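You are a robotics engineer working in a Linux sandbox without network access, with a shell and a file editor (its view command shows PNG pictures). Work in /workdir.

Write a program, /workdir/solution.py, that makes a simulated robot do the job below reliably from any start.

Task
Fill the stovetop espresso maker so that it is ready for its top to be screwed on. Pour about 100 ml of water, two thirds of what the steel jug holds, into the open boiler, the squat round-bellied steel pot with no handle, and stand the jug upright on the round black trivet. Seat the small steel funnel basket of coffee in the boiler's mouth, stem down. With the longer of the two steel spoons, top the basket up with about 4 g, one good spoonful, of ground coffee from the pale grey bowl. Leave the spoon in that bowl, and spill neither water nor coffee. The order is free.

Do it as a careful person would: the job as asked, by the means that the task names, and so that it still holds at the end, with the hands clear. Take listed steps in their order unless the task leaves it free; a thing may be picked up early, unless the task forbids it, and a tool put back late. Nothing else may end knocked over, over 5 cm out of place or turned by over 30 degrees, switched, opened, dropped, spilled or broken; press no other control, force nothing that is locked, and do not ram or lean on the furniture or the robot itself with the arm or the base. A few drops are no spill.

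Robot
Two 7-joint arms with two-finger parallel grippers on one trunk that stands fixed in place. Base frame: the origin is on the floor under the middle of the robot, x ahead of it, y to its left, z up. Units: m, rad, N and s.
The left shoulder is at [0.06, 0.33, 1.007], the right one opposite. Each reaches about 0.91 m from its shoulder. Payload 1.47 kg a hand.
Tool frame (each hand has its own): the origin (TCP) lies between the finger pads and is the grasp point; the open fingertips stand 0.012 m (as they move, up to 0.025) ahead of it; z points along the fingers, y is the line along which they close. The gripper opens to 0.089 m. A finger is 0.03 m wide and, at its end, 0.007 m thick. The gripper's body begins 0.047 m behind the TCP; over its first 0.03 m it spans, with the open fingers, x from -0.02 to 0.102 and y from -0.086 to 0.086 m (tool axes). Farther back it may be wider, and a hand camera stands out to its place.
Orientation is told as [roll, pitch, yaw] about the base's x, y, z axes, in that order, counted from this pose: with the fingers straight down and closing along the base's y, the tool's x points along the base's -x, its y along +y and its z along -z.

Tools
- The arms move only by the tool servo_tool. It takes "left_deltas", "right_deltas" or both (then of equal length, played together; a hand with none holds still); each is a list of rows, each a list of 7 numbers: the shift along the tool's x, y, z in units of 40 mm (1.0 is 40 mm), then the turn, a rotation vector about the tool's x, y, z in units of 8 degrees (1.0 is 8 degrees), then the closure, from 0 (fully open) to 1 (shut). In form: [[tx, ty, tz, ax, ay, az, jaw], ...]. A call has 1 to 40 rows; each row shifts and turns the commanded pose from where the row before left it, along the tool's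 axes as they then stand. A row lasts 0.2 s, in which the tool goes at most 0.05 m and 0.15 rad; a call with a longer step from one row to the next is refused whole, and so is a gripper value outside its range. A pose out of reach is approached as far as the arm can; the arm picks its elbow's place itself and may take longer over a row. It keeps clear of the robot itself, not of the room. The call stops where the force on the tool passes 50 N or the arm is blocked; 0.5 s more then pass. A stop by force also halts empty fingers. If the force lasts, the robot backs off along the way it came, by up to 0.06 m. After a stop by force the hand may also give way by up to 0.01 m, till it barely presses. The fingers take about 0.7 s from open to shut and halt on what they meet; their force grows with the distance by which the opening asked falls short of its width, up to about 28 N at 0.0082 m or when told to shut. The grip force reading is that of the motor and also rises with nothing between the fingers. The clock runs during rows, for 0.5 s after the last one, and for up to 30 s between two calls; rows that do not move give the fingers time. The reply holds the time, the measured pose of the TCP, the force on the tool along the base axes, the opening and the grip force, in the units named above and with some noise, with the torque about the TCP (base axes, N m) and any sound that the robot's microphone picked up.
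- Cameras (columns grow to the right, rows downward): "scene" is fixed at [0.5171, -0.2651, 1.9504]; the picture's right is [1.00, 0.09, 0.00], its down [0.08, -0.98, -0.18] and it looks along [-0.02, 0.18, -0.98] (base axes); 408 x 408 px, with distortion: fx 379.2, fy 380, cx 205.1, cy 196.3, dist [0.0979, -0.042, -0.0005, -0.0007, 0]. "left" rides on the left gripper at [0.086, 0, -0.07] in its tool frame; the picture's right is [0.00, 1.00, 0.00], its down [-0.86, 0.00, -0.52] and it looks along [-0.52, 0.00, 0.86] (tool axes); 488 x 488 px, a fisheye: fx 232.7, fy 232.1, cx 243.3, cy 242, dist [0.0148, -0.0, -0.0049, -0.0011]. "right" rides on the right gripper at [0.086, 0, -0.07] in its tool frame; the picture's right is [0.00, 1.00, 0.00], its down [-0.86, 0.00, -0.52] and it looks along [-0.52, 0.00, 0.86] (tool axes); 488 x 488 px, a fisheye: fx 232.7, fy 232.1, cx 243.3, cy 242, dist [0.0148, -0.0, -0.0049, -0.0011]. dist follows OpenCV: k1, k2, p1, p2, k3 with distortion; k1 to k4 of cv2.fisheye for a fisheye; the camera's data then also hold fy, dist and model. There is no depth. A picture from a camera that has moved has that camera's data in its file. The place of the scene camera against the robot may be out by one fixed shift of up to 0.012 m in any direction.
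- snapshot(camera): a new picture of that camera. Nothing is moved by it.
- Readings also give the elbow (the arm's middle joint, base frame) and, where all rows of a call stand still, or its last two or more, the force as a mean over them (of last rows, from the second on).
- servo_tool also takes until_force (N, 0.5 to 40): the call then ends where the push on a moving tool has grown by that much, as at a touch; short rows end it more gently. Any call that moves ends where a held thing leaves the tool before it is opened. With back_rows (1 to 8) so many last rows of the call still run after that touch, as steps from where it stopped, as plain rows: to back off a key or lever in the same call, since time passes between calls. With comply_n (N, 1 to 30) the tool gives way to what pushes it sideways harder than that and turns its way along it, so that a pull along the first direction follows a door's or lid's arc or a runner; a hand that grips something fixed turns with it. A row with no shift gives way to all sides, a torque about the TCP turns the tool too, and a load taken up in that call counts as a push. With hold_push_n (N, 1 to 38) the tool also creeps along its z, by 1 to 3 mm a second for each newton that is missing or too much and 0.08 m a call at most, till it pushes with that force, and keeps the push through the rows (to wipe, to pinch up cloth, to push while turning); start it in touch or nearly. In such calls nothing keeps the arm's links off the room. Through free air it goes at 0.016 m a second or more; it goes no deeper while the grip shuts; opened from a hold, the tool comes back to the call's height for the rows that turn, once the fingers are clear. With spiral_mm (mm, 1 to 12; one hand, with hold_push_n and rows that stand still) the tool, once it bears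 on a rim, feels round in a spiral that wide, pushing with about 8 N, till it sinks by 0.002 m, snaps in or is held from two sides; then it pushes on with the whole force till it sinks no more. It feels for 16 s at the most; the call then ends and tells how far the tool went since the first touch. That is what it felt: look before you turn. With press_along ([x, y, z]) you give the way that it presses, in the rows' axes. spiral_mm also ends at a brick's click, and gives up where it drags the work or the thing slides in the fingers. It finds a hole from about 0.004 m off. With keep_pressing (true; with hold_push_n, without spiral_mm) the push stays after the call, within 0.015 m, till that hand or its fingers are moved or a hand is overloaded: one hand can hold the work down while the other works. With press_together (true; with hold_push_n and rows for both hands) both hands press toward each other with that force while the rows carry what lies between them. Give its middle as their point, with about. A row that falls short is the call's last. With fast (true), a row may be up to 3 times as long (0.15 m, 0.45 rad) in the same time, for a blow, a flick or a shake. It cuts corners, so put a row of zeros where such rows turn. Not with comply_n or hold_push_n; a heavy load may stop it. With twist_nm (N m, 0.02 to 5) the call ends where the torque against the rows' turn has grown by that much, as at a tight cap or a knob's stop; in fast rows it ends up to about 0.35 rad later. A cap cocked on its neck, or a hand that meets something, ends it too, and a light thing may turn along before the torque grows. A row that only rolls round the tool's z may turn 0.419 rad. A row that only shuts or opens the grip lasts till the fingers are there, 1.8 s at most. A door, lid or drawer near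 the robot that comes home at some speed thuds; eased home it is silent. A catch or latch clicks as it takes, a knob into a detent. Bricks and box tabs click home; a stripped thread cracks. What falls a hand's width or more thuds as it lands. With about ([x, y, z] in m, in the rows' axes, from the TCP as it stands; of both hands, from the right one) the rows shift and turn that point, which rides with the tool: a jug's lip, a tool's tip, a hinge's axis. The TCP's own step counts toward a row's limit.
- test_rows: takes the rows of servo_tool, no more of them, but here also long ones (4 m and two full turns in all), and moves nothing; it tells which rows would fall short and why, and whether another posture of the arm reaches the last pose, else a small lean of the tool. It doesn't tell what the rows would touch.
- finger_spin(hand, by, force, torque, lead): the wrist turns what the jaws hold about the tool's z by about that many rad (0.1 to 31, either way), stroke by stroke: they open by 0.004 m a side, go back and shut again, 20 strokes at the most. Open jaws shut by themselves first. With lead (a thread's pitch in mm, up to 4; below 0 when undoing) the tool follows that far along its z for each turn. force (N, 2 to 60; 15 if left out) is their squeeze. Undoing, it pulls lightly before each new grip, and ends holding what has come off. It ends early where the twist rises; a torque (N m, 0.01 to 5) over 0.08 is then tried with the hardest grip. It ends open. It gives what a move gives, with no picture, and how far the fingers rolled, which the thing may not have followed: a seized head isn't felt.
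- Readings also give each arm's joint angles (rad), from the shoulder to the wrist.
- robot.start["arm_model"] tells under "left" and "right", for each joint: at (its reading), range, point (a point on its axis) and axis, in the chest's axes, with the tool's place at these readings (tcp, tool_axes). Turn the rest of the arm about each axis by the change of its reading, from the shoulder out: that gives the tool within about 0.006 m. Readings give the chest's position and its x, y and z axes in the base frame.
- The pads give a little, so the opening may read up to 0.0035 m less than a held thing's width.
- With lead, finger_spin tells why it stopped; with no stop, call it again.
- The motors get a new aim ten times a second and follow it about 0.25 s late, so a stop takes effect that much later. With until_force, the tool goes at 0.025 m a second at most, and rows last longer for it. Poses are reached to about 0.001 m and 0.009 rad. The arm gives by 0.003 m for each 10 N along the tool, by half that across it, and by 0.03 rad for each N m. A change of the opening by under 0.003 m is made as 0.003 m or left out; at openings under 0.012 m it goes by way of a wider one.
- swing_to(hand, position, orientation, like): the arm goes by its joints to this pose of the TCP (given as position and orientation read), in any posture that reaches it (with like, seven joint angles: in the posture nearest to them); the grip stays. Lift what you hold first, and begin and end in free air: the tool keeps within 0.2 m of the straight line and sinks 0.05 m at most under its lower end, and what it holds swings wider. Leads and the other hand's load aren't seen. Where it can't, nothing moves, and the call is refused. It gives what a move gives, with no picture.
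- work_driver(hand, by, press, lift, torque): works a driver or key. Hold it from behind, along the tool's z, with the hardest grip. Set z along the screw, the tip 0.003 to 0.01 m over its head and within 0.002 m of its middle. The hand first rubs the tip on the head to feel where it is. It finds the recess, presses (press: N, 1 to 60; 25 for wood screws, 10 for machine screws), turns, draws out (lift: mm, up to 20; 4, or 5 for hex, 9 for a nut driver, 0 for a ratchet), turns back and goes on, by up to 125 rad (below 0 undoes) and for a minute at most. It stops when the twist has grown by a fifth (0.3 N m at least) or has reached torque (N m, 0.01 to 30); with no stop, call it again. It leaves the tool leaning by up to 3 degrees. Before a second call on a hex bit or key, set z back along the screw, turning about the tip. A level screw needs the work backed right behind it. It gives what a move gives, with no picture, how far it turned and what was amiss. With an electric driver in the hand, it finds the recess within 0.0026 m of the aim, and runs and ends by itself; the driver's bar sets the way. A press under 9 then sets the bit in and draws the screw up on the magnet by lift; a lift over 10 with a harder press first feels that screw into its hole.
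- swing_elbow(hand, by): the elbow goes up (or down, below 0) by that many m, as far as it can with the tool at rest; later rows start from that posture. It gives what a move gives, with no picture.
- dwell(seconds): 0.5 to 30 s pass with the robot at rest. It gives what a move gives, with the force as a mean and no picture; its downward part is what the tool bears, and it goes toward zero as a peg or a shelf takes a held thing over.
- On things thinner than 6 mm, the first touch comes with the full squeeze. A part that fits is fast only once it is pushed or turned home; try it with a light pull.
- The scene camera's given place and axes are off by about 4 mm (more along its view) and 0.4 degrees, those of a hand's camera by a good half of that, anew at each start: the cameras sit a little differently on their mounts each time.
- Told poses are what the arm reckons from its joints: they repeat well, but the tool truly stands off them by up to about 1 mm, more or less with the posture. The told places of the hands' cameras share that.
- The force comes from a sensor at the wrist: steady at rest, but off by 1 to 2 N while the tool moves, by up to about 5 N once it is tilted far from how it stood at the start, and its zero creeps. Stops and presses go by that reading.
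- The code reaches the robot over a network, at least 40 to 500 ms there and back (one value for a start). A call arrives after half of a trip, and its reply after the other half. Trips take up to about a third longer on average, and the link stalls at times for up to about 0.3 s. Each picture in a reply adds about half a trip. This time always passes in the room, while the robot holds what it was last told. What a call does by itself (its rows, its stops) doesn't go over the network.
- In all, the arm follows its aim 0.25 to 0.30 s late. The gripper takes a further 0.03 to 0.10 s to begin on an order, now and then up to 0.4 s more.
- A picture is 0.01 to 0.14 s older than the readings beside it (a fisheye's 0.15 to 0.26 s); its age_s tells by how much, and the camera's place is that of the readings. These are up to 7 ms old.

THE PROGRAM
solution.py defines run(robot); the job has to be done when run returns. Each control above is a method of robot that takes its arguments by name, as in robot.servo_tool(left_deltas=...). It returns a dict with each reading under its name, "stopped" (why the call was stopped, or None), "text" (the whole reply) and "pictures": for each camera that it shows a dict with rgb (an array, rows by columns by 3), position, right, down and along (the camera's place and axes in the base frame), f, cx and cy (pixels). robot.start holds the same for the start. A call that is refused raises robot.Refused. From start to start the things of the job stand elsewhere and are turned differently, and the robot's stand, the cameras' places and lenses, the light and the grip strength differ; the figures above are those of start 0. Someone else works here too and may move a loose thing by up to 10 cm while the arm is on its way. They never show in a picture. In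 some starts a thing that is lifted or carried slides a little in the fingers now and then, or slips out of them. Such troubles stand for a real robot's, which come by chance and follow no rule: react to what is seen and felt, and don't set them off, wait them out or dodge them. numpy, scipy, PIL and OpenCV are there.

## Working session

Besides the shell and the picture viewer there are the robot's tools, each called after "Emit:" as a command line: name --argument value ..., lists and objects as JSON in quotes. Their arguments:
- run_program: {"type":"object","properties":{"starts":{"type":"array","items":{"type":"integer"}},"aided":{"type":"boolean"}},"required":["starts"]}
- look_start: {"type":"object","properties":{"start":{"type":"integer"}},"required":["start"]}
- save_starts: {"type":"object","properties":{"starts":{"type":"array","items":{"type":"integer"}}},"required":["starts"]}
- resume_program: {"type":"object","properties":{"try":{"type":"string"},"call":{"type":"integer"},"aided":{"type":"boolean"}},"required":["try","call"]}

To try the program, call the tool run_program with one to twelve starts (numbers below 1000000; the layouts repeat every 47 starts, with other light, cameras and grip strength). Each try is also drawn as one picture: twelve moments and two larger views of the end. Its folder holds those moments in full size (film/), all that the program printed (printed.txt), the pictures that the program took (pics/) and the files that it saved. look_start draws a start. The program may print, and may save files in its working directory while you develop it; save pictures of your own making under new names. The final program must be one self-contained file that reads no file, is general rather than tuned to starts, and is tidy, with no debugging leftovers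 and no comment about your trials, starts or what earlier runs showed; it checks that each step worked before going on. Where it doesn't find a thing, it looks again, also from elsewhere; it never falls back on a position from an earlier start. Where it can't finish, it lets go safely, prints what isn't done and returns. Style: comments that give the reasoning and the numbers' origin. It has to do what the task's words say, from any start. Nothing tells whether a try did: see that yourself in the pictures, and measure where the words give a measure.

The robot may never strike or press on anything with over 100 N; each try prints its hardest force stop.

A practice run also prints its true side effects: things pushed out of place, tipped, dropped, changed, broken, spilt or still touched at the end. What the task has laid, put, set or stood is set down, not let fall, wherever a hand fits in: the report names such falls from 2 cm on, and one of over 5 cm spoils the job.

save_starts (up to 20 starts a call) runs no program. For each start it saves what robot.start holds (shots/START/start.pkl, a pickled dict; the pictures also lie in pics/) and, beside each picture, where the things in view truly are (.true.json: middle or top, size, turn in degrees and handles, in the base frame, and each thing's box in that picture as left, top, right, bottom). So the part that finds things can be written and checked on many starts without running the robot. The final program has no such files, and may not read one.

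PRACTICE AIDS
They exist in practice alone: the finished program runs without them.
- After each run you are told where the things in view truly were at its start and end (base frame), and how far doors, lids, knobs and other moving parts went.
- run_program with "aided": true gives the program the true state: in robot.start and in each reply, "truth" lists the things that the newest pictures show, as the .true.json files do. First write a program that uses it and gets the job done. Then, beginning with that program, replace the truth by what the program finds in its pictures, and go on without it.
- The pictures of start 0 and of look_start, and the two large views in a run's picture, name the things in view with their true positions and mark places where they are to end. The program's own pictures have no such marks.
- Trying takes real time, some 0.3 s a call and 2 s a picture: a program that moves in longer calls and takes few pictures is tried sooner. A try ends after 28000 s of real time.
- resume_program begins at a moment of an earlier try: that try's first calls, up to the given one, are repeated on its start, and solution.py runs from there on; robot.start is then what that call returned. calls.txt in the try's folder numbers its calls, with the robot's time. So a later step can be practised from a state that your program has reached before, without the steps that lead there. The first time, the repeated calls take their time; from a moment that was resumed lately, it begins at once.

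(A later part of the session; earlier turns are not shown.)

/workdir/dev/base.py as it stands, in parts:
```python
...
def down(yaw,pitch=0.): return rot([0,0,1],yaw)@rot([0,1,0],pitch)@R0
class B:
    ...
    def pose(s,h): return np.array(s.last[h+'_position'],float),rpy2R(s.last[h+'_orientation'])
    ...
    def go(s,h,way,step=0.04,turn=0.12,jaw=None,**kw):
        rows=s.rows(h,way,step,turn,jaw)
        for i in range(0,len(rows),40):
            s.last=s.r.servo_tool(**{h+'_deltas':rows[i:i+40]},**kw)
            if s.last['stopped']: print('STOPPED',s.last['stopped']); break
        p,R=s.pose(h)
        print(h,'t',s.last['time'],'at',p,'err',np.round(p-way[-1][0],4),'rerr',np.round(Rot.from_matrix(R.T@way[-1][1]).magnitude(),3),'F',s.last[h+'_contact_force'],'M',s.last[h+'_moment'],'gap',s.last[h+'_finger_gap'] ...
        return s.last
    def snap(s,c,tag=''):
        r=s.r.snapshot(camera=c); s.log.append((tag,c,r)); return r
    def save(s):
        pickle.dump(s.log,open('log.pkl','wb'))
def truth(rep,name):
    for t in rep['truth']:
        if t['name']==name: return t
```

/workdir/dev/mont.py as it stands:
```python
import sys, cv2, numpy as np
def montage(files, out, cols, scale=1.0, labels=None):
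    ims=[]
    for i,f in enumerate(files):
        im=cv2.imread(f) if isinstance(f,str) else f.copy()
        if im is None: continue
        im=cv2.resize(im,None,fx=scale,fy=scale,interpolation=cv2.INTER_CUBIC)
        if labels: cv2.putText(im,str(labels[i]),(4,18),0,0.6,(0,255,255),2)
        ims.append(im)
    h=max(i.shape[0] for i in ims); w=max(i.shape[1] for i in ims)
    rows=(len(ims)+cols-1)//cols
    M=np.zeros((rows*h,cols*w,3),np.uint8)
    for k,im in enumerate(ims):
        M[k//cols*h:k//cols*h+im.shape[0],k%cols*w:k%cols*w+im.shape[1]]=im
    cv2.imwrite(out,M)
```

View /workdir/start0/pics/000_scene.png

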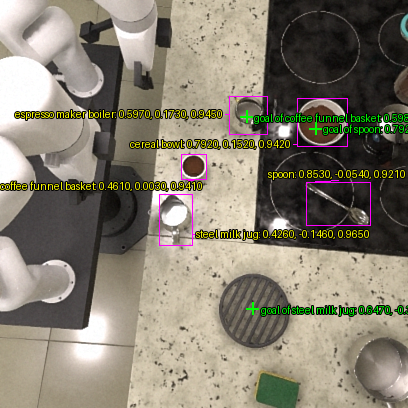

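```bash
cd /workdir; ls runs/*/pics | head -150; cat runs/009_start16/printed.txt | head -60
```

```text
runs/003_start0/pics:
000_left.json
000_left.png
000_right.json
000_right.png
000_scene.json
000_scene.png
003_right.json
003_right.png
006_right.json
006_right.png
008_right.json
008_right.png
011_right.json
011_right.png
013_right.json
013_right.png
016_right.json
016_right.png
018_right.json
018_right.png
021_left.json
021_left.png
023_left.json
023_left.png
026_left.json
026_left.png
028_left.json
028_left.png
029_scene.json
029_scene.png

runs/004_start16/pics:
000_left.json
000_left.png
000_right.json
000_right.png
000_scene.json
000_scene.png
004_left.json
004_left.png
006_left.json
006_left.png
009_left.json
009_left.png
011_left.json
011_left.png
015_right.json
015_right.png
033_right.json
033_right.png
044_right.json
044_right.png
047_right.json
047_right.png
065_right.json
065_right.png
067_right.json
067_right.png
069_right.json
069_right.png
082_right.json
082_right.png

runs/005_start15/pics:
000_left.json
000_left.png
000_right.json
000_right.png
000_scene.json
000_scene.png

runs/006_start15/pics:
000_left.json
000_left.png
000_right.json
000_right.png
000_scene.json
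000_scene.png
005_left.json
005_left.png
007_left.json
007_left.png
010_left.json
010_left.png
012_left.json
012_left.png
014_left.json
014_left.png
017_left.json
017_left.png
019_left.json
019_left.png
022_left.json
022_left.png
024_left.json
024_left.png
027_left.json
027_left.png
029_left.json
029_left.png
031_left.json
031_left.png
034_left.json
034_left.png
036_left.json
036_left.png
039_left.json
039_left.png
043_right.json
043_right.png
045_right.json
045_right.png
048_right.json
048_right.png
050_right.json
050_right.png
052_right.json
052_right.png
055_right.json
055_right.png
058_right.json
058_right.png
060_right.json
060_right.png
063_right.json
063_right.png

runs/007_start16/pics:
000_left.json
000_left.png
000_right.json
000_right.png
000_scene.json
000_scene.png
003_right.json
003_right.png
006_left.json
006_left.png
010_left.json
010_left.png
013_left.json
013_left.png
014_right.json
014_right.png
016_right.json
016_right.png
019_left.json
019_left.png
023_right.json
left t 6.8 at [0.5746 0.019  0.9527] err [-0.0002  0.0002  0.    ] rerr 0.007 F [1.4, -1.5, 2.8] M [0.23, 0.39, 0.1] gap 0.0268 0.1 q [0.531, 0.183, 0.052, 2.037, -0.494, 0.489, 0.822]
    pre ([0.609, 0.014, 0.921], -8.0, 0, [0.912, 0.93])
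STOPPED stopped in row 8 (left hand): the force on the tool changed by as much as was asked; the commanded pose now lies on the row's line, as far along as the tool got
left t 9.4 at [0.5745 0.0187 0.941 ] err [-0.0003 -0.0001  0.0083] rerr 0.005 F [1.4, -1.7, 3.2] M [0.25, 0.37, 0.11] gap 0.0268 0.0 q [0.536, 0.202, 0.044, 2.044, -0.52, 0.468, 0.857]
touch [-0.00032623 -0.00010281 -0.00165064]
left t 10.3 at [0.5746 0.0188 0.9412] err [ 0.0001  0.0001 -0.0005] rerr 0.007 F [1.3, -1.6, 3.0] M [0.25, 0.31, 0.12] gap 0.0104 27.8 q [0.527, 0.201, 0.051, 2.047, -0.501, 0.463, 0.833]
    grip ([0.609, 0.013, 0.921], -8.0, 0, [0.912, 0.93])
left t 12.4 at [0.574  0.0184 1.0414] err [-0.0006 -0.0004  0.0002] rerr 0.002 F [1.3, -1.7, 2.3] M [0.26, 0.41, 0.11] gap 0.0104 27.6 q [0.517, 0.089, 0.091, 1.901, -0.367, 0.71, 0.693]
    lift ([0.609, 0.013, 1.021], -8.0, 0, [1.012, 1.03])
head in tool [ 0.07899763 -0.0005441   0.06274426]
left t 14.4 at [0.5474 0.2496 1.0448] err [ 0.     -0.0005 -0.    ] rerr 0.005 F [1.0, -2.5, 1.9] M [0.37, 0.37, 0.16] gap 0.0104 27.4 q [0.361, -0.307, -0.185, 2.332, -0.115, 0.588, 0.089]
    over ([0.582, 0.245, 1.025], -9.0, 0, [1.016, 1.034])
   W [1.18, -1.69, 2.21]
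right t 22.7 at [0.6201 0.0589 1.1009] err [ 0.0001 -0.0011  0.0009] rerr 0.004 F [-2.7, 0.2, 1.6] M [-0.2, -0.18, -0.35] gap 0.0888 0.0 q [0.548, 0.319, -0.164, 1.576, 1.14, 0.942, -1.567]
    over ([0.582, 0.244, 1.025], -9.0, 1, [1.016, 1.034])
left t 24.8 at [0.5605 0.2487 1.067 ] err [0.0004 0.0006 0.0015] rerr 0.004 F [-0.3, 0.4, -1.1] M [-0.06, -0.02, 0.02] gap 0.01 27.8 q [0.342, 0.267, -0.222, 1.398, 0.054, 1.655, -0.038]
left t 27.1 at [0.5674 0.2472 1.0299] err [-0.0006  0.0004 -0.0006] rerr 0.004 F [-0.3, 0.6, 0.0] M [-0.11, -0.11, 0.03] gap 0.01 28.2 q [0.342, 0.288, -0.216, 1.477, 0.052, 1.56, -0.035]
    b ([0.581, 0.245, 0.992], -9.0, 39, [0.925, 1.059])
    b ([0.581, 0.245, 0.992], -9.0, 39, [0.925, 1.059])
left t 29.2 at [0.5753 0.245  1.0071] err [-0.0004 -0.0006  0.0002] rerr 0.003 F [0.0, -0.1, 0.4] M [0.0, 0.02, 0.0] gap 0.01 28.2 q [0.363, 0.127, -0.211, 1.782, 0.026, 1.197, -0.012]
    c ([0.597, 0.242, 0.973], -9.0, 27, [0.922, 1.024])
    c ([0.597, 0.242, 0.973], -9.0, 27, [0.922, 1.024])
left t 32.3 at [0.5636 0.2475 0.9995] err [ 0.0004 -0.0001 -0.0003] rerr 0.001 F [1.3, -1.5, 2.3] M [0.24, 0.42, 0.09] gap 0.01 28.0 q [0.353, -0.199, -0.187, 2.367, -0.087, 0.449, 0.07]
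    d ([0.598, 0.242, 0.98], -9.0, 1, [0.97, 0.99])
left t 34.2 at [0.5476 0.2507 1.0449] err [0.0002 0.0006 0.0001] rerr 0.001 F [1.3, -1.7, 2.3] M [0.26, 0.42, 0.11] gap 0.01 27.7 q [0.393, -0.307, -0.216, 2.327, -0.126, 0.595, 0.098]
    e ([0.582, 0.245, 1.025], -9.0, 1, [1.015, 1.035])
    e ([0.582, 0.245, 1.025], -9.0, 1, [1.015, 1.035])
   W [1.36, -1.61, 2.16]
left t 38.6 at [0.5346 0.2513 1.0408] err [-0.0002 -0.0008  0.0006] rerr 0.004 F [0.8, -0.8, 0.8] M [0.13, 0.19, 0.02] gap 0.01 27.7 q [0.41, -0.197, -0.227, 2.114, -0.058, 0.96, 0.051]
    p15 ([0.563, 0.247, 1.013], -9.0, 14, [0.98, 1.045])
left t 40.3 at [0.5426 0.2511 1.0542] err [-0.0004  0.0003 -0.0014] rerr 0.008 F [0.3, -0.2, -0.1] M [0.03, 0.07, 0.0] gap 0.01 27.7 q [0.407, -0.035, -0.239, 1.848, -0.014, 1.248, 0.016]
    p25 ([0.566, 0.248, 1.022], -9.0, 25, [0.974, 1.07])
left t 41.8 at [0.552  0.2501 1.0677] err [0.0005 0.0007 0.0009] rerr 0.008 F [0.0, 0.1, -0.7] M [-0.02, 0.01, 0.0] gap 0.01 27.6 q [0.391, 0.11, -0.248, 1.614, 0.03, 1.466, -0.017]
    p33 ([0.57, 0.247, 1.032], -9.0, 32, [0.974, 1.09])
left t 43.3 at [0.5614 0.2472 1.0765] err [ 0.     -0.0006 -0.0002] rerr 0.006 F [-0.2, 0.8, -1.2] M [-0.11, -0.01, 0.02] gap 0.01 27.4 q [0.361, 0.304, -0.25, 1.321, 0.061, 1.721, -0.038]
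    p41 ([0.574, 0.245, 1.038], -9.0, 41, [0.97, 1.107])
left t 44.8 at [0.5721 0.2454 1.0851] err [-0.0005 -0.0007  0.0001] rerr 0.005 F [-0.7, 1.3, -1.8] M [-0.18, -0.04, 0.07] gap 0.01 27.9 q [0.3, 0.541, -0.243, 0.941, 0.11, 2.002, -0.059]
    p49 ([0.58, 0.244, 1.046], -9.0, 48, [0.969, 1.122])
left t 46.4 at [0.5783 0.2451 1.0876] err [-0.0065  0.001  -0.0042] rerr 0.061 F [-0.8, 1.3, -1.5] M [-0.17, -0.06, 0.09] gap 0.01 27.8 q [0.206, 0.834, -0.173, 0.428, 0.119, 2.295, -0.035]
    p57 ([0.583, 0.244, 1.048], -9.0, 53, [0.968, 1.129])
    end ([0.583, 0.244, 1.048], -9.0, 53, [0.968, 1.129])
left t 48.4 at [0.5598 0.2483 1.0658] err [-0.0003  0.0002  0.0003] rerr 0.002 F [-0.2, 0.9, -1.2] M [-0.14, 0.0, 0.04] gap 0.01 27.4 q [0.408, 0.269, -0.3, 1.403, 0.072, 1.653, -0.045]
left t 50.6 at [0.5686 0.2469 1.0309] err [0.0006 0.0001 0.0004] rerr 0.004 F [-0.1, 0.6, -0.3] M [-0.1, -0.07, 0.03] gap 0.01 27.9 q [0.405, 0.291, -0.295, 1.475, 0.077, 1.56, -0.049]
    b ([0.582, 0.245, 0.994], -9.0, 39, [0.926, 1.061])
    b ([0.582, 0.245, 0.994], -9.0, 39, [0.926, 1.061])
left t 52.9 at [0.575  0.245  1.0071] err [-0.0007 -0.0006  0.0002] rerr 0.004 F [-0.1, 0.2, 0.6] M [-0.02, -0.04, 0.02] gap 0.01 28.0 q [0.433, 0.134, -0.288, 1.777, 0.04, 1.206, -0.023]
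    c ([0.596, 0.242, 0.973], -9.0, 28, [0.921, 1.025])
    c ([0.596, 0.242, 0.973], -9.0, 28, [0.921, 1.025])
left t 56.0 at [0.5642 0.2476 0.9996] err [ 0.001   0.     -0.0002] rerr 0.003 F [1.5, -1.5, 2.3] M [0.25, 0.45, 0.1] gap 0.01 27.8 q [0.421, -0.199, -0.255, 2.361, -0.117, 0.454, 0.093]
    d ([0.599, 0.242, 0.98], -9.0, 2, [0.97, 0.99])
left t 57.9 at [0.547  0.2507 1.0448] err [-0.0004  0.0006 -0.    ] rerr 0.003 F [1.4, -1.6, 2.0] M [0.25, 0.4, 0.1] gap 0.01 28.0 q [0.407, -0.309, -0.23, 2.327, -0.136, 0.599, 0.105]
    e ([0.582, 0.245, 1.025], -9.0, 2, [1.015, 1.035])
    e ([0.582, 0.245, 1.025], -9.0, 2, [1.015, 1.035])
   W [1.31, -1.58, 2.12]
left t 62.4 at [0.5473 0.2458 1.0239] err [ 0.0005 -0.0005 -0.0003] rerr 0.009 F [1.5, -1.3, 3.0] M [0.1, 0.51, 0.13] gap 0.01 27.7 q [0.29, -0.269, -0.047, 2.353, -0.513, 0.59, 0.374]
    r15 ([0.582, 0.245, 1.005], -9.0, 16, [0.99, 1.02])
left t 64.1 at [0.5468 0.2452 1.0234] err [0.0004 0.0013 0.0002] rerr 0.005 F [2.0, -1.7, 2.6] M [0.06, 0.52, 0.21] gap 0.01 27.8 q [0.251, -0.239, 0.058, 2.321, -0.726, 0.695, 0.518]
    r25 ([0.582, 0.248, 1.005], -9.0, 27, [0.988, 1.022])
left t 65.8 at [0.5457 0.241  1.0225] err [-0.0003 -0.0008  0.0007] rerr 0.007 F [2.4, -1.5, 2.9] M [-0.06, 0.58, 0.27] gap 0.01 28.0 q [0.239, -0.208, 0.15, 2.306, -0.929, 0.805, 0.658]
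    r35 ([0.582, 0.247, 1.007], -9.0, 37, [0.986, 1.027])
```

```bash
cd /workdir; cat runs/008_start16/printed.txt | cut -c1-260| head -70; ls runs/008_start16/pics | grep png | tr '\n' ' '; python -c "
import sys; sys.path.insert(0,'dev')
from mont import *
import glob
f=sorted(glob.glob('runs/007_start16/pics/*_*.png'))
print(f)
montage(f[3:12],'tmp/m1.png',3,0.9,[x[-14:] for x in f[3:12]])"
```

```text
right t 2.0 at [ 0.4201 -0.1502  1.1505] err [ 0.0001 -0.0002  0.0005] rerr 0.003 F [0.2, 0.2, 0.2] M [-0.02, 0.02, 0.0] gap 0.0888 0.0 q [0.599, -0.218, -0.115, 1.742, -0.023, 1.62, -1.857]
    cal ([0.609, 0.014, 0.921], -8.0, 0, [0.912, 0.93])
right t 4.8 at [ 0.4199 -0.15    1.1199] err [-0.0001  0.     -0.0001] rerr 0.009 F [-0.8, 0.1, 0.4] M [-0.03, -0.12, -0.03] gap 0.0888 0.0 q [0.449, -0.398, -0.098, 2.056, 0.213, 1.312, -1.025]
    cal ([0.609, 0.014, 0.921], -8.0, 0, [0.912, 0.93])
right t 7.7 at [ 0.4204 -0.1493  1.1497] err [ 0.0004  0.0007 -0.0003] rerr 0.003 F [-0.1, 0.1, -0.2] M [0.01, -0.02, -0.01] gap 0.0888 0.0 q [0.291, -0.218, 0.145, 1.744, 0.031, 1.616, 0.134]
    cal ([0.609, 0.014, 0.921], -8.0, 0, [0.912, 0.93])
right t 9.5 at [ 0.4195 -0.1508  1.1104] err [-0.0005 -0.0008  0.0004] rerr 0.003 F [-1.6, 0.0, 1.0] M [-0.01, -0.13, -0.04] gap 0.0888 0.0 q [0.302, -0.646, 0.157, 2.377, 0.028, 0.911, 0.14]
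    cal ([0.609, 0.014, 0.921], -8.0, 0, [0.912, 0.93])
right t 14.1 at [ 0.603  -0.0355  1.071 ] err [0.001 0.    0.   ] rerr 0.006 F [0.0, 0.0, -0.3] M [0.02, 0.0, 0.0] gap 0.0888 0.0 q [0.545, 0.576, -0.089, 0.948, 0.054, 1.62, -0.958]
right t 17.8 at [ 0.6023 -0.0353  1.0712] err [0.0003 0.0002 0.0002] rerr 0.004 F [-0.4, -0.1, -0.2] M [0.01, -0.06, 0.0] gap 0.0888 0.1 q [0.422, 0.564, 0.131, 0.97, -0.068, 1.606, -2.611]
[0.578, 0.253, -0.295, 1.585, 0.688, 1.127, 1.763]
right t 25.5 at [0.6076 0.0042 0.9661] err [-0.      0.0001  0.0001] rerr 0.009 F [-2.0, 0.1, 1.6] M [-0.16, -0.2, -0.21] gap 0.0888 0.1 q [0.599, 0.37, -0.255, 1.754, 1.016, 0.89, 1.48]
    side ([0.609, 0.014, 0.921], -8.0, 0, [0.912, 0.93])
right t 27.1 at [ 0.6474 -0.0011  0.9662] err [0.0002 0.0004 0.0002] rerr 0.003 F [-2.2, 0.2, 1.5] M [-0.17, -0.23, -0.24] gap 0.0888 0.0 q [0.539, 0.49, -0.255, 1.58, 1.012, 0.965, 1.482]
    side ([0.609, 0.014, 0.921], -8.0, 0, [0.912, 0.93])
right t 29.0 at [0.5674 0.0096 0.9651] err [-0.0006 -0.0001 -0.0009] rerr 0.005 F [-2.3, -0.2, 1.4] M [-0.1, -0.23, -0.24] gap 0.0888 0.1 q [0.628, 0.257, -0.222, 1.911, 1.026, 0.813, 1.456]
    side ([0.609, 0.014, 0.921], -8.0, 0, [0.912, 0.93])
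right t 31.3 at [ 0.5987 -0.0548  0.9667] err [-0.0006  0.0005  0.0007] rerr 0.009 F [-2.0, 0.2, 1.3] M [-0.14, -0.2, -0.21] gap 0.0888 0.1 q [0.517, 0.284, -0.265, 1.857, 0.99, 0.941, 1.391]
    side ([0.609, 0.014, 0.921], -8.0, 0, [0.912, 0.93])
left t 38.2 at [0.5812 0.0172 0.9521] err [ 0.0004 -0.0008  0.0011] rerr 0.004 F [1.1, -1.4, 2.2] M [0.21, 0.3, 0.07] gap 0.0268 0.1 q [0.571, 0.229, 0.01, 1.946, -0.333, 0.59, 0.684]
    pre ([0.609, 0.014, 0.921], -8.0, 0, [0.912, 0.93])
STOPPED stopped in row 7 (left hand): the force on the tool changed by as much as was asked (hand on the other arm); the commanded pose now lies on the row's line, as far along as the tool got
left t 40.5 at [0.5811 0.0182 0.9435] err [0.0003 0.0002 0.0125] rerr 0.011 F [1.2, -0.9, 2.9] M [0.17, 0.32, 0.07] gap 0.0268 0.0 q [0.565, 0.236, 0.01, 1.963, -0.332, 0.562, 0.684]
touch [0.00027547 0.0002402  0.00250303]
    touch ([0.609, 0.014, 0.921], -8.0, 0, [0.912, 0.93])
left t 41.5 at [0.5809 0.0177 0.944 ] err [-0.0002 -0.0005  0.    ] rerr 0.011 F [1.1, -1.3, 2.2] M [0.2, 0.32, 0.07] gap 0.0096 27.4 q [0.574, 0.243, 0.007, 1.946, -0.349, 0.59, 0.695]
    grip ([0.609, 0.014, 0.921], -8.0, 1, [0.912, 0.931])
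    grip ([0.609, 0.014, 0.922], -8.0, 1, [0.912, 0.931])
left t 43.1 at [0.581  0.0178 0.9645] err [0.0001 0.0001 0.0005] rerr 0.003 F [1.1, -1.5, 1.7] M [0.24, 0.33, 0.08] gap 0.0096 28.1 q [0.565, 0.213, 0.017, 1.927, -0.316, 0.628, 0.661]
    lift ([0.609, 0.014, 0.942], -8.0, 1, [0.932, 0.951])
    lift ([0.608, 0.014, 0.942], -8.0, 1, [0.932, 0.951])
000_left.png 000_right.png 000_scene.png 002_right.png 004_right.png 007_right.png 009_right.png 016_right.png 018_right.png 021_right.png 023_right.png 026_left.png 028_right.png 030_left.png 031_right.png 033_left.png 034_right.png ['runs/007_start16/pics/000_left.png', 'runs/007_start16/pics/000_right.png', 'runs/007_start16/pics/000_scene.png', 'runs/007_start16/pics/003_right.png', 'runs/007_start16/pics/006_left.png', 'runs/007_start16/pics/010_left.png', 'runs/007_start16/pics/013_left.png', 'runs/007_start16/pics/014_right.png', 'runs/007_start16/pics/016_right.png', 'runs/007_start16/pics/019_left.png', 'runs/007_start16/pics/023_right.png', 'runs/007_start16/pics/025_left.png', 'runs/007_start16/pics/028_left.png', 'runs/007_start16/pics/029_right.png', 'runs/007_start16/pics/031_left.png', 'runs/007_start16/pics/032_right.png', 'runs/007_start16/pics/035_left.png', 'runs/007_start16/pics/036_right.png', 'runs/007_start16/pics/038_left.png', 'runs/007_start16/pics/039_right.png', 'runs/007_start16/pics/043_left.png', 'runs/007_start16/pics/045_left.png', 'runs/007_start16/pics/048_left.png', 'runs/007_start16/pics/050_left.png', 'runs/007_start16/pics/052_left.png', 'runs/007_start16/pics/054_left.png', 'runs/007_start16/pics/055_right.png']
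```

View /workdir/tmp/m1.png

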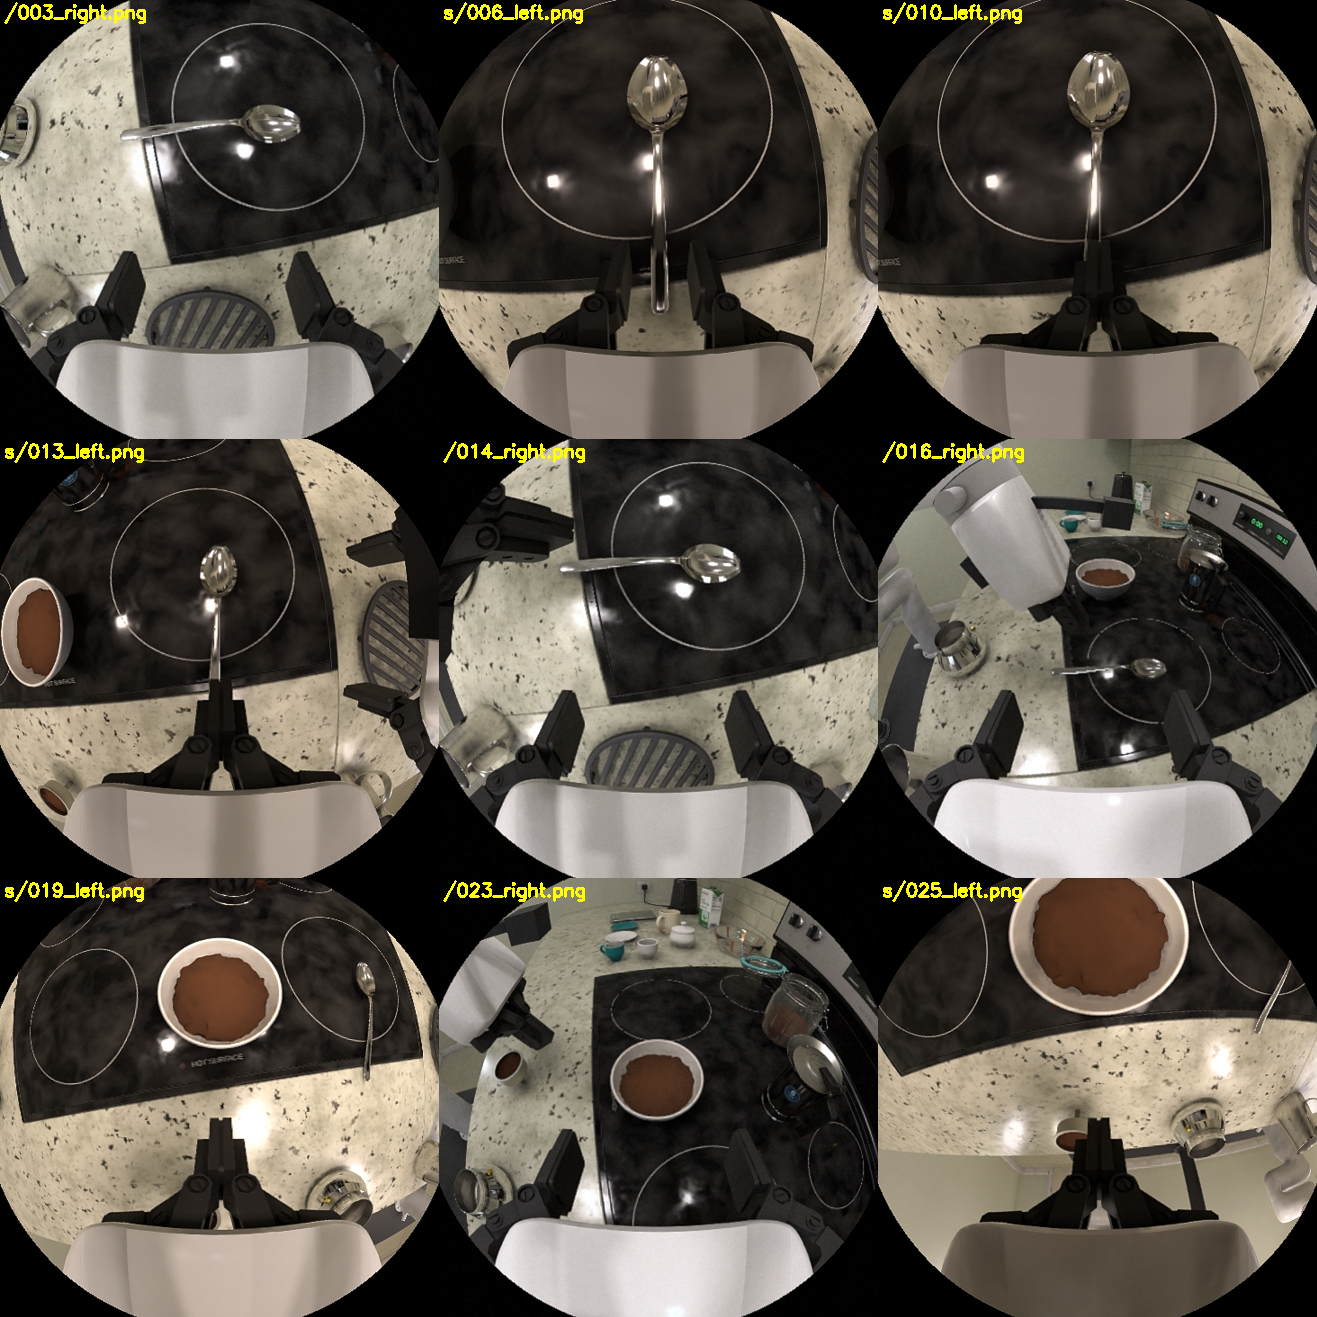

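```bash
cd /workdir; cat runs/004_start16/printed.txt | cut -c1-220| head -50; python -c "
import sys; sys.path.insert(0,'dev')
from mont import *
import glob
f=sorted(glob.glob('runs/004_start16/pics/*_*.png'))[3:9]+sorted(glob.glob('runs/010_start16/pics/*_*.png'))[3:6]
montage(f,'tmp/m1.png',3,0.9,[x[-14:] for x in f])"
```

```text
right t 2.0 at [ 0.3498 -0.3501  1.2503] err [-0.0002 -0.0001  0.0003] rerr 0.004 F [0.1, 0.3, 0.1] M [-0.04, 0.02, 0.0] gap 0.0888 0.0 q [0.649, -0.49, -0.412, 1.595, -0.204, 1.995, -2.946]
left t 6.3 at [0.6086 0.0138 1.0018] err [-0.0004 -0.0002  0.0008] rerr 0.0 F [0.2, 0.0, 0.0] M [0.0, 0.04, 0.0] gap 0.0888 0.1 q [0.787, 0.627, -0.431, 1.115, 0.25, 1.447, -2.742]
left t 7.7 at [0.6487 0.0146 0.9609] err [-0.0003  0.0006 -0.0001] rerr 0.002 F [0.3, 0.3, -0.3] M [-0.04, 0.03, 0.0] gap 0.0888 0.1 q [0.691, 0.805, -0.394, 0.934, 0.283, 1.452, -2.768]
left t 11.5 at [0.6144 0.0131 1.0071] err [ 0.0054 -0.0209  0.0561] rerr 0.631 F [-0.2, -0.5, 0.5] M [0.1, -0.02, 0.02] gap 0.0888 0.0 q [-0.255, 1.503, 2.115, 1.346, -1.613, 1.873, -3.056]
left t 12.8 at [0.6141 0.0126 1.0081] err [-0.0819 -0.2224 -0.0339] rerr 1.05 F [-0.2, -0.5, 0.7] M [0.1, -0.01, 0.02] gap 0.0888 0.1 q [-0.269, 1.477, 2.084, 1.342, -1.574, 1.847, -3.065]
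left t 16.5 at [0.45   0.3005 1.1996] err [ 0.      0.0005 -0.0004] rerr 0.005 F [0.1, -0.1, 0.2] M [0.0, 0.02, 0.01] gap 0.0888 0.0 q [-0.848, 1.161, 2.47, 1.449, -1.082, 2.431, -2.112]
yaw 2.932153143350474
right t 22.8 at [ 0.3293 -0.1512  1.0753] err [ 0.0009  0.0003 -0.0007] rerr 0.006 F [-0.1, 0.0, 0.1] M [0.0, -0.02, 0.0] gap 0.0888 0.1 q [-0.052, -0.611, 0.463, 2.211, 0.255, 1.491, 0.525]
W t 32.0 s 0.5 fz [ 0.   0.   0.1 -0.1  0.   0.1 -0.1 -0.1] mean [-0.175 -0.012 -0.012  0.008 -0.028  0.   ] sd [0.083 0.093 0.078 0.016 0.016 0.   ]
time: 32.0
left_position: [0.45, 0.3006, 1.1995]
left_orientation: [0.0, -0.005, 0.002]
left_contact_force: [0.0, 0.1, 0.1]
left_mean force: [-0.04, 0.03, 0.16]
left_moment: [-0.01, 0.0, 0.01]
left_finger_gap: 0.0888
left_finger_force: 0.0
left_joint angles: [-0.848, 1.161, 2.47, 1.449, -1.082, 2.431, -2.114]
left_elbow: [0.2512, 0.4981, 1.1619]
right_position: [0.3294, -0.1512, 1.0754]
right_orientation: [0.002, 0.004, 2.932]
right_contact_force: [-0.1, 0.0, -0.1]
right_mean force: [-0.15, -0.07, -0.03]
right_moment: [0.01, -0.01, 0.0]
right_finger_gap: 0.0888
right_finger_force: 0.1
right_joint angles: [-0.052, -0.609, 0.461, 2.211, 0.255, 1.491, 0.522]
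right_elbow: [-0.0679, -0.3002, 1.274]
chest position: [-0.0, 0.0001, 1.0069]
chest axes: [[1.0, 0.0, 0.0], [0.0, 1.0, 0.0], [0.0, 0.0, 1.0]]
W t 46.6 s 3.0 fz [ 0.  -0.1  0.   0. ] mean [-0.2    0.    -0.025  0.005 -0.03   0.   ] sd [0.071 0.    0.043 0.005 0.016 0.   ]
right t 48.0 at [ 0.3284 -0.1514  1.0013] err [0.     0.0001 0.0003] rerr 0.005 F [-0.2, -0.1, 0.1] M [0.02, -0.02, 0.01] gap 0.0888 0.1 q [-0.051, -0.623, 0.518, 2.423, 0.302, 1.29, 0.506]
W t 57.3 s 0.5 fz [0.3 0.  0.1 0.1 0.1 0.1 0.2 0. ] mean [-0.2   -0.162  0.112  0.028 -0.026  0.002] sd [0.1   0.111 0.093 0.016 0.016 0.004]
right t 58.8 at [ 0.3288 -0.1514  1.0009] err [ 0.0004  0.0001 -0.0001] rerr 0.004 F [0.2, -0.6, 0.0] M [0.05, 0.02, 0.0] gap 0.0752 28.0 q [-0.051, -0.618, 0.515, 2.421, 0.304, 1.292, 0.504]
right t 60.2 at [ 0.328  -0.1514  1.0214] err [-0.0004  0.0001  0.0004] rerr 0.002 F [-0.1, -0.2, -3.7] M [0.03, -0.02, 0.0] gap 0.0752 28.3 q [-0.051, -0.625, 0.499, 2.368, 0.291, 1.349, 0.508]
W t 69.5 s 0.5 fz [-3.8 -3.7 -3.7 -3.7 -3.6 -3.6 -3.7 -3.7] mean [-0.2   -0.175 -3.688  0.026 -0.03   0.   ] sd [0.112 0.066 0.06  0.012 0.017 0.   ]
W t 84.0 s 3.0 fz [-3.6 -3.6 -3.7 -3.8] mean [-0.225 -0.2   -3.675  0.032 -0.04   0.   ] sd [0.083 0.    0.083 0.004 0.012 0.   ]
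right t 86.3 at [ 0.3287 -0.1512  1.0559] err [ 0.0003  0.0003 -0.0001] rerr 0.002 F [-1.2, 0.3, -3.3] M [-0.03, -0.09, 0.0] gap 0.0752 28.5 q [-0.012, -0.901, 0.555, 2.484, 0.239, 1.187, 0.571]
{'name': 'steel milk jug', 'centre': [0.356, -0.157, 1.028], 'size': [0.125, 0.086, 0.11], 'yaw': -12.0, 'tilt': 20, 'foot_top_z': [0.955, 1.101], 'handles': [[0.407, -0.168, 1.063]]}
right t 88.6 at [ 0.3289 -0.1518  1.0562] err [ 0.0005 -0.0003  0.0002] rerr 0.002 F [-1.8, 0.2, -2.9] M [0.0, -0.04, 0.0] gap 0.0752 28.1 q [0.038, -1.166, 0.688, 2.691, 0.211, 0.939, 0.675]
{'name': 'steel milk jug', 'centre': [0.364, -0.159, 1.039], 'size': [0.125, 0.086, 0.11], 'yaw': -13.0, 'tilt': 40, 'foot_top_z': [0.957, 1.122], 'handles': [[0.4, -0.168, 1.09]]}
right t 90.3 at [ 0.3277 -0.1508  1.0561] err [-0.0007  0.0007  0.0001] rerr 0.004 F [-2.3, 1.1, -3.4] M [-0.07, -0.09, -0.07] gap 0.0752 26.8 q [0.07, -1.292, 0.784, 2.791, 0.199, 0.824, 0.745]
{'name': 'steel milk jug', 'centre': [0.358, -0.157, 1.026], 'size': [0.125, 0.086, 0.11], 'yaw': -12.0, 'tilt': 8, 'foot_top_z': [0.963, 1.089], 'handles': [[0.415, -0.17, 1.049]]}
W t 99.6 s 0.5 fz [-2.7 -2.9 -2.8 -3.  -3.  -2.9 -2.9 -2.9] mean [-2.338  0.825 -2.887 -0.047 -0.092 -0.034] sd [0.111 0.043 0.093 0.004 0.011 0.005]
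right t 104.3 at [ 0.3283 -0.1511  1.021 ] err [-0.0001  0.0004  0.    ] rerr 0.002 F [-0.1, -0.3, -3.5] M [0.04, -0.05, 0.01] gap 0.0748 27.3 q [-0.045, -0.627, 0.496, 2.37, 0.29, 1.344, 0.511]
{'name': 'steel milk jug', 'centre': [0.339, -0.154, 0.979], 'size': [0.125, 0.086, 0.11], 'yaw': -13.0, 'tilt': 13, 'foot_top_z': [0.911, 1.047], 'handles': [[0.401, -0.167, 0.98]]}
W t 113.5 s 0.5 fz [-3.5 -3.4 -3.5 -3.4 -3.7 -3.4 -3.5 -3.4] mean [-0.275 -0.075 -3.475  0.006 -0.068  0.01 ] sd [0.066 0.083 0.097 0.01  0.012 0.   ]
right t 115.2 at [ 0.3289 -0.1501  1.0102] err [0.0005 0.0014 0.0092] rerr 0.008 F [-5.3, -1.6, 13.3] M [-0.25, 0.05, -0.05] gap 0.0752 27.2 q [-0.042, -0.621, 0.508, 2.398, 0.291, 1.307, 0.517]
right t 116.7 at [ 0.3277 -0.1527  0.9918] err [-0.0007 -0.0012 -0.0092] rerr 0.006 F [-0.3, 0.1, 0.0] M [-0.01, -0.04, 0.01] gap 0.0888 0.0 q [-0.038, -0.614, 0.513, 2.445, 0.302, 1.267, 0.51]
W t 125.7 s 0.5 fz [ 0.  -0.1 -0.1 -0.1 -0.1  0.1  0.  -0.1] mean [-0.3    0.025 -0.05  -0.001 -0.038  0.01 ] sd [0.087 0.043 0.071 0.003 0.012 0.   ]
```

View /workdir/tmp/m1.png

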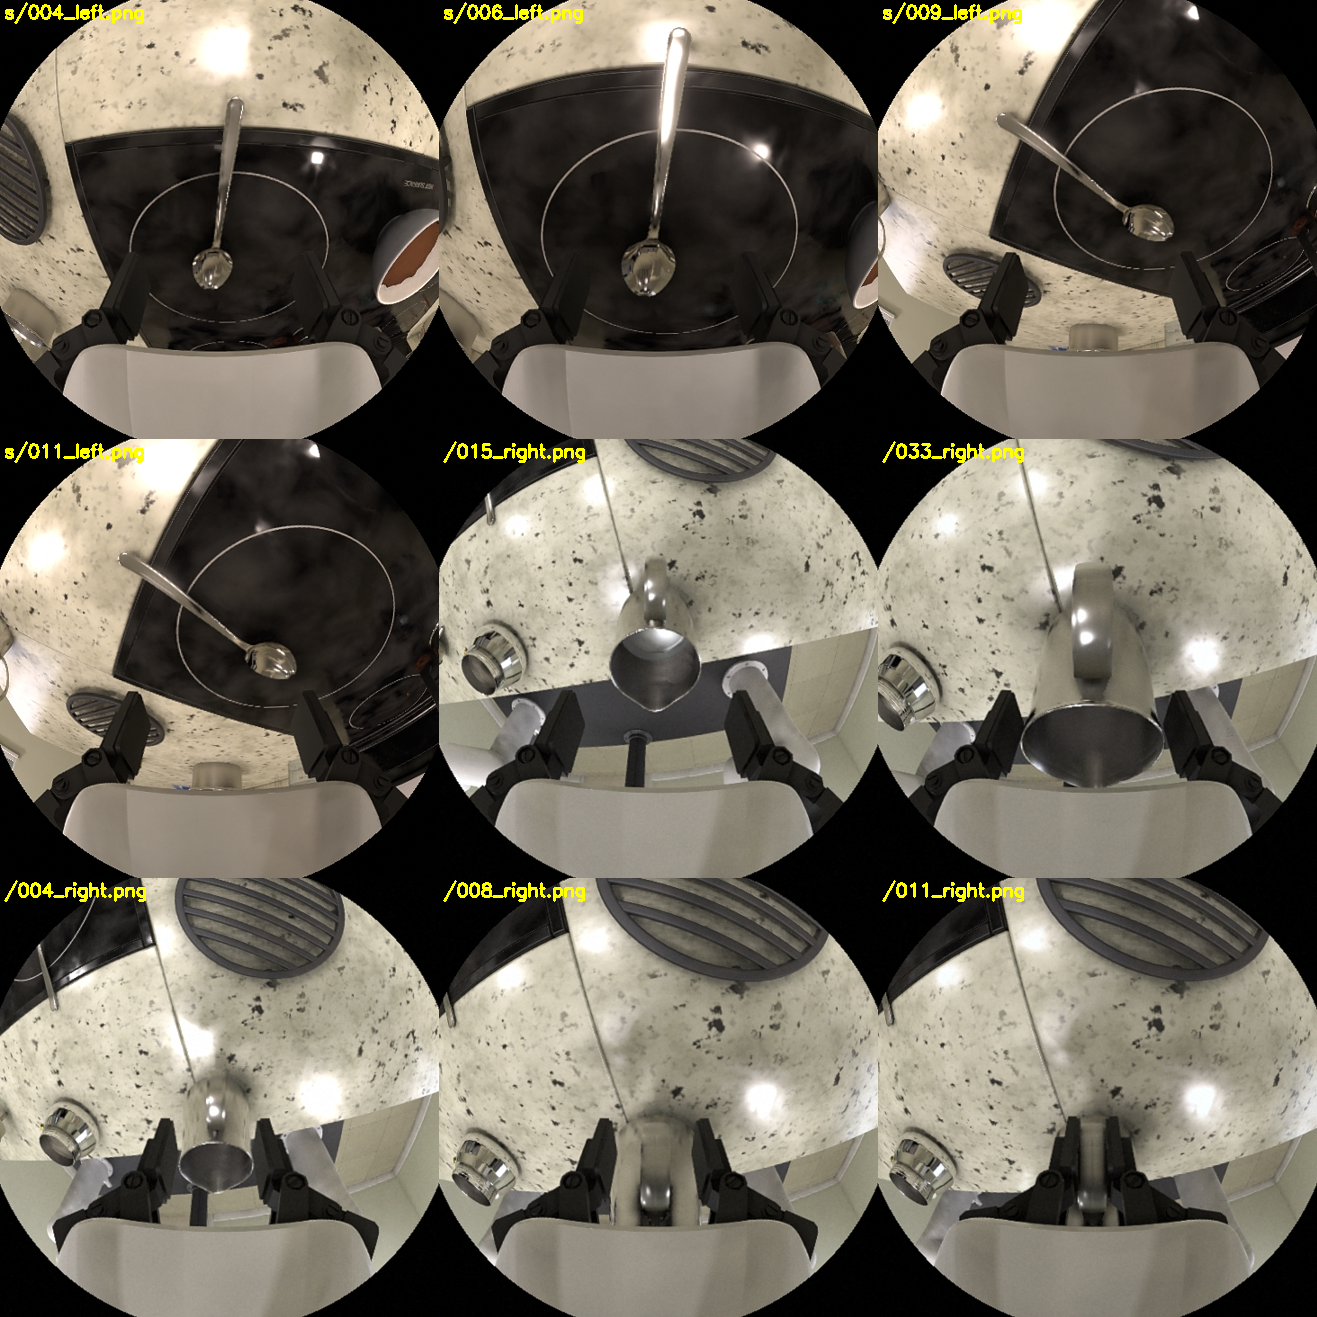

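```bash
cd /workdir; cat > dev/e8.py <<'E'
def run(robot):
    b=B(robot); st=robot.start; pi=np.pi; Z=np.array([0,0,1.]); rad=np.radians
    T={t['name']:t for t in st['truth']}
    jug=np.array(T['steel milk jug']['centre']); boi=np.array(T['moka pot']['top']); bas=np.array(T['coffee funnel basket']['centre']); tr=np.array(T['trivet'].get('top',T['trivet'].get('centre')))
    jy=rad(T['steel milk jug']['yaw']); h=np.array([np.cos(jy),np.sin(jy),0]); ax=jug-0.019*h; ax[2]=0.91
    def sn(hd,tag,name='steel milk jug'):
        r=b.snap(hd,tag); r['pose']=b.pose('right'); r['lpose']=b.pose('left')
        t=truth(r,name); print('   ',tag,t and (t['centre'],t['yaw'],t['tilt'],t['foot_top_z'])); return t
    def W(hd='right',n=1):
        robot.dwell(seconds=0.5)
        for i in range(n):
            r=robot.dwell(seconds=1.0); print('   W',r['time'],r[hd+'_mean force'],r[hd+'_moment'])
    G=down(jy+pi); tcp=ax+Z*0.068
    b.go('left',[([0.3,0.4,1.25],down(0.8)),([0.36,0.28,1.12],down(rad(100),0.9))])
    b.go('right',[([0.35,-0.2,1.2],down(-1.5)),(tcp+Z*0.08,G)],jaw=0.0); sn('right','pre')
    b.go('right',[(tcp+Z*0.02,G)],step=0.02)
    b.go('right',[(tcp-Z*0.01,G)],step=0.004,until_force=2); sn('right','touch')
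    p,R=b.pose('right'); tcp[2]=p[2]+0.002
    b.go('right',[(tcp,G)]); W()
    b.go('right',[(tcp,G)],jaw=1.0); sn('right','grip')
    b.go('right',[(tcp+Z*0.02,G)],step=0.01); W(); sn('right','lift')
    tip=G.T@(ax-0.0445*h+Z*0.11-tcp)
    az=rad(215); s=np.array([np.cos(az),np.sin(az),0])
    def at(phi,back=0.0,up=0.0):
        Q=down(az,rad(phi)); c=np.array([boi[0],boi[1],0.978+0.008+0.029/np.tan(rad(max(phi,45)))+up])-(0.005+back)*s
        return (c-Q@tip,Q)
    b.go('right',[(tcp+Z*0.09,G),at(20,0.04,0.06),at(45,0.0,0.005)],step=0.02,turn=0.06); W(n=2); sn('left','ref'); t=sn('right','ref')
    for phi in (54,58,61,64,67,70,73,76,79):
        if abs(t['tilt']-45)>6: break
        b.go('right',[at(phi-6)],step=0.01,turn=0.04)
        b.go('right',[at(phi)],step=0.01,turn=0.015); sn('left','f%d'%phi); W(n=3)
        b.go('right',[at(45,0.0,0.005)],step=0.01,turn=0.06); W(); t=sn('right','ref')
    sn('left','ref')
    b.go('right',[at(20,0.04,0.06),(np.array([tr[0],tr[1],0.928+0.068+0.05]),G)],step=0.03,turn=0.08); sn('right','triv'); W()
    b.go('right',[(np.array([tr[0],tr[1],0.928+0.068+0.01]),G)],step=0.02)
    b.go('right',[(np.array([tr[0],tr[1],0.928+0.068-0.01]),G)],step=0.002,until_force=3); sn('right','set')
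    p,R=b.pose('right'); b.go('right',[(p,R)],jaw=0.0); b.go('right',[(p+Z*0.08,R)]); sn('right','left')
    b.save()
E
cat dev/base.py dev/e8.py > solution.py
```

```text
(no output)
```

Emit:
run_program --starts '[16]' --aided true

```text
start 16: the program ran to its end; ended at 123 s after 87 calls; force stops 0; side effects: none; picture: runs/011_start16/film.png
truly, at the start (base frame, m): steel milk jug middle [0.345, -0.155, 0.965], turned -12.0 degrees; espresso maker boiler middle [0.336, 0.097, 0.944], turned -179.0 degrees; trivet top [0.562, -0.252, 0.928], turned -122.0 degrees; coffee funnel basket middle [0.395, 0.309, 0.941], turned -65.0 degrees; moka pot top [0.336, 0.097, 0.914], turned -179.0 degrees; spoon middle [0.609, 0.014, 0.921], turned -8.0 degrees; cereal bowl middle [0.646, 0.235, 0.942], turned 112.0 degrees
truly, at the end (base frame, m): steel milk jug middle [0.581, -0.256, 0.983], turned -13.0 degrees; espresso maker boiler middle [0.336, 0.097, 0.944], turned -179.0 degrees; trivet top [0.562, -0.252, 0.928], turned -122.0 degrees; coffee funnel basket middle [0.395, 0.309, 0.941], turned -65.0 degrees; moka pot top [0.336, 0.097, 0.914], turned -179.0 degrees; spoon middle [0.609, 0.014, 0.921], turned -8.0 degrees; cereal bowl middle [0.646, 0.235, 0.942], turned 112.0 degrees; trivet middle [0.562, -0.252, 0.919], turned -122.0 degrees; sponge middle [0.61, -0.48, 0.926]; milk pan middle [0.86, -0.47, 0.959], turned -80.0 degrees
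truly, parts that move: cloth cupboard drawer slides from 0 (shut) to 475 (open) mm: 0 at the start, 0 to 0 on the way, 0 at the end
0784 26.9 q [0.138, -0.084, 0.808, 2.248, -0.789, 0.276, 1.051]
   W 93.8 [-3.02, 0.63, -1.97] [-0.19, -0.13, -0.24]
    ref ([0.411, 0.151, 1.023], 35.0, 39, [0.94, 1.105])
right t 96.1 at [0.3902 0.1348 1.0197] err [0.0003 0.0001 0.0004] rerr 0.008 F [-3.5, 0.8, -1.7] M [-0.23, 0.02, -0.35] gap 0.0784 27.9 q [-0.016, -0.103, 0.939, 2.238, -1.81, 0.229, 2.044]
right t 98.3 at [0.3881 0.1332 1.0214] err [-0.     -0.0003 -0.0004] rerr 0.002 F [-3.9, 0.9, -1.6] M [-0.24, 0.06, -0.42] gap 0.0784 27.1 q [0.026, -0.122, 0.941, 2.262, -2.091, 0.326, 2.351]
    f67 ([0.406, 0.146, 1.033], 35.0, 60, [0.951, 1.115])
   W 101.3 [-3.94, 0.75, -1.49] [-0.23, 0.08, -0.39]
   W 103.0 [-3.94, 0.73, -1.49] [-0.24, 0.07, -0.41]
   W 104.6 [-3.95, 0.76, -1.5] [-0.24, 0.07, -0.4]
right t 106.7 at [0.392  0.1358 1.02  ] err [ 0.0002 -0.0003  0.0002] rerr 0.005 F [-2.8, 0.5, -2.0] M [-0.17, -0.11, -0.22] gap 0.0784 27.2 q [0.134, -0.086, 0.81, 2.25, -0.773, 0.274, 1.033]
   W 109.4 [-2.96, 0.47, -2.03] [-0.18, -0.12, -0.24]
    ref ([0.412, 0.15, 1.022], 35.0, 37, [0.94, 1.104])
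    ref ([0.412, 0.15, 1.022], 35.0, 37, [0.94, 1.104])
right t 114.7 at [ 0.5602 -0.2524  1.0461] err [-0.0018 -0.0004  0.0001] rerr 0.004 F [-0.5, 0.6, -3.4] M [-0.05, -0.07, 0.01] gap 0.0784 28.1 q [-0.206, 0.099, 0.38, 1.703, -0.037, 1.347, 0.394]
    triv ([0.579, -0.257, 1.03], -13.0, 9, [0.966, 1.094])
   W 117.7 [-0.32, 0.03, -3.52] [-0.01, -0.06, 0.01]
right t 119.0 at [ 0.562  -0.2525  1.0052] err [ 0.     -0.0005 -0.0008] rerr 0.004 F [-0.4, 0.0, -3.4] M [0.01, -0.06, 0.01] gap 0.0784 27.5 q [-0.202, 0.115, 0.375, 1.801, -0.045, 1.236, 0.4]
STOPPED stopped in row 5 (right hand): the force on the tool changed by as much as was asked; the commanded pose now lies on the row's line, as far along as the tool got
right t 120.7 at [ 0.5623 -0.2523  1.0006] err [ 0.0003 -0.0003  0.0146] rerr 0.004 F [-0.3, 0.0, -3.7] M [0.0, -0.05, 0.0] gap 0.0784 27.7 q [-0.201, 0.119, 0.375, 1.81, -0.047, 1.223, 0.401]
    set ([0.581, -0.256, 0.986], -13.0, 4, [0.926, 1.046])
right t 122.0 at [ 0.5625 -0.2522  1.001 ] err [0.0002 0.0001 0.0004] rerr 0.002 F [-0.3, 0.0, 0.0] M [0.01, -0.05, 0.01] gap 0.0888 0.0 q [-0.201, 0.119, 0.375, 1.808, -0.047, 1.223, 0.401]
right t 123.2 at [ 0.5618 -0.2517  1.0818] err [-0.0005  0.0006  0.0012] rerr 0.004 F [-0.6, 0.2, 0.1] M [-0.03, -0.08, 0.0] gap 0.0888 0.1 q [-0.187, 0.112, 0.372, 1.587, -0.047, 1.452, 0.401]
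    left ([0.581, -0.256, 0.983], -13.0, 0, [0.928, 1.038])
```

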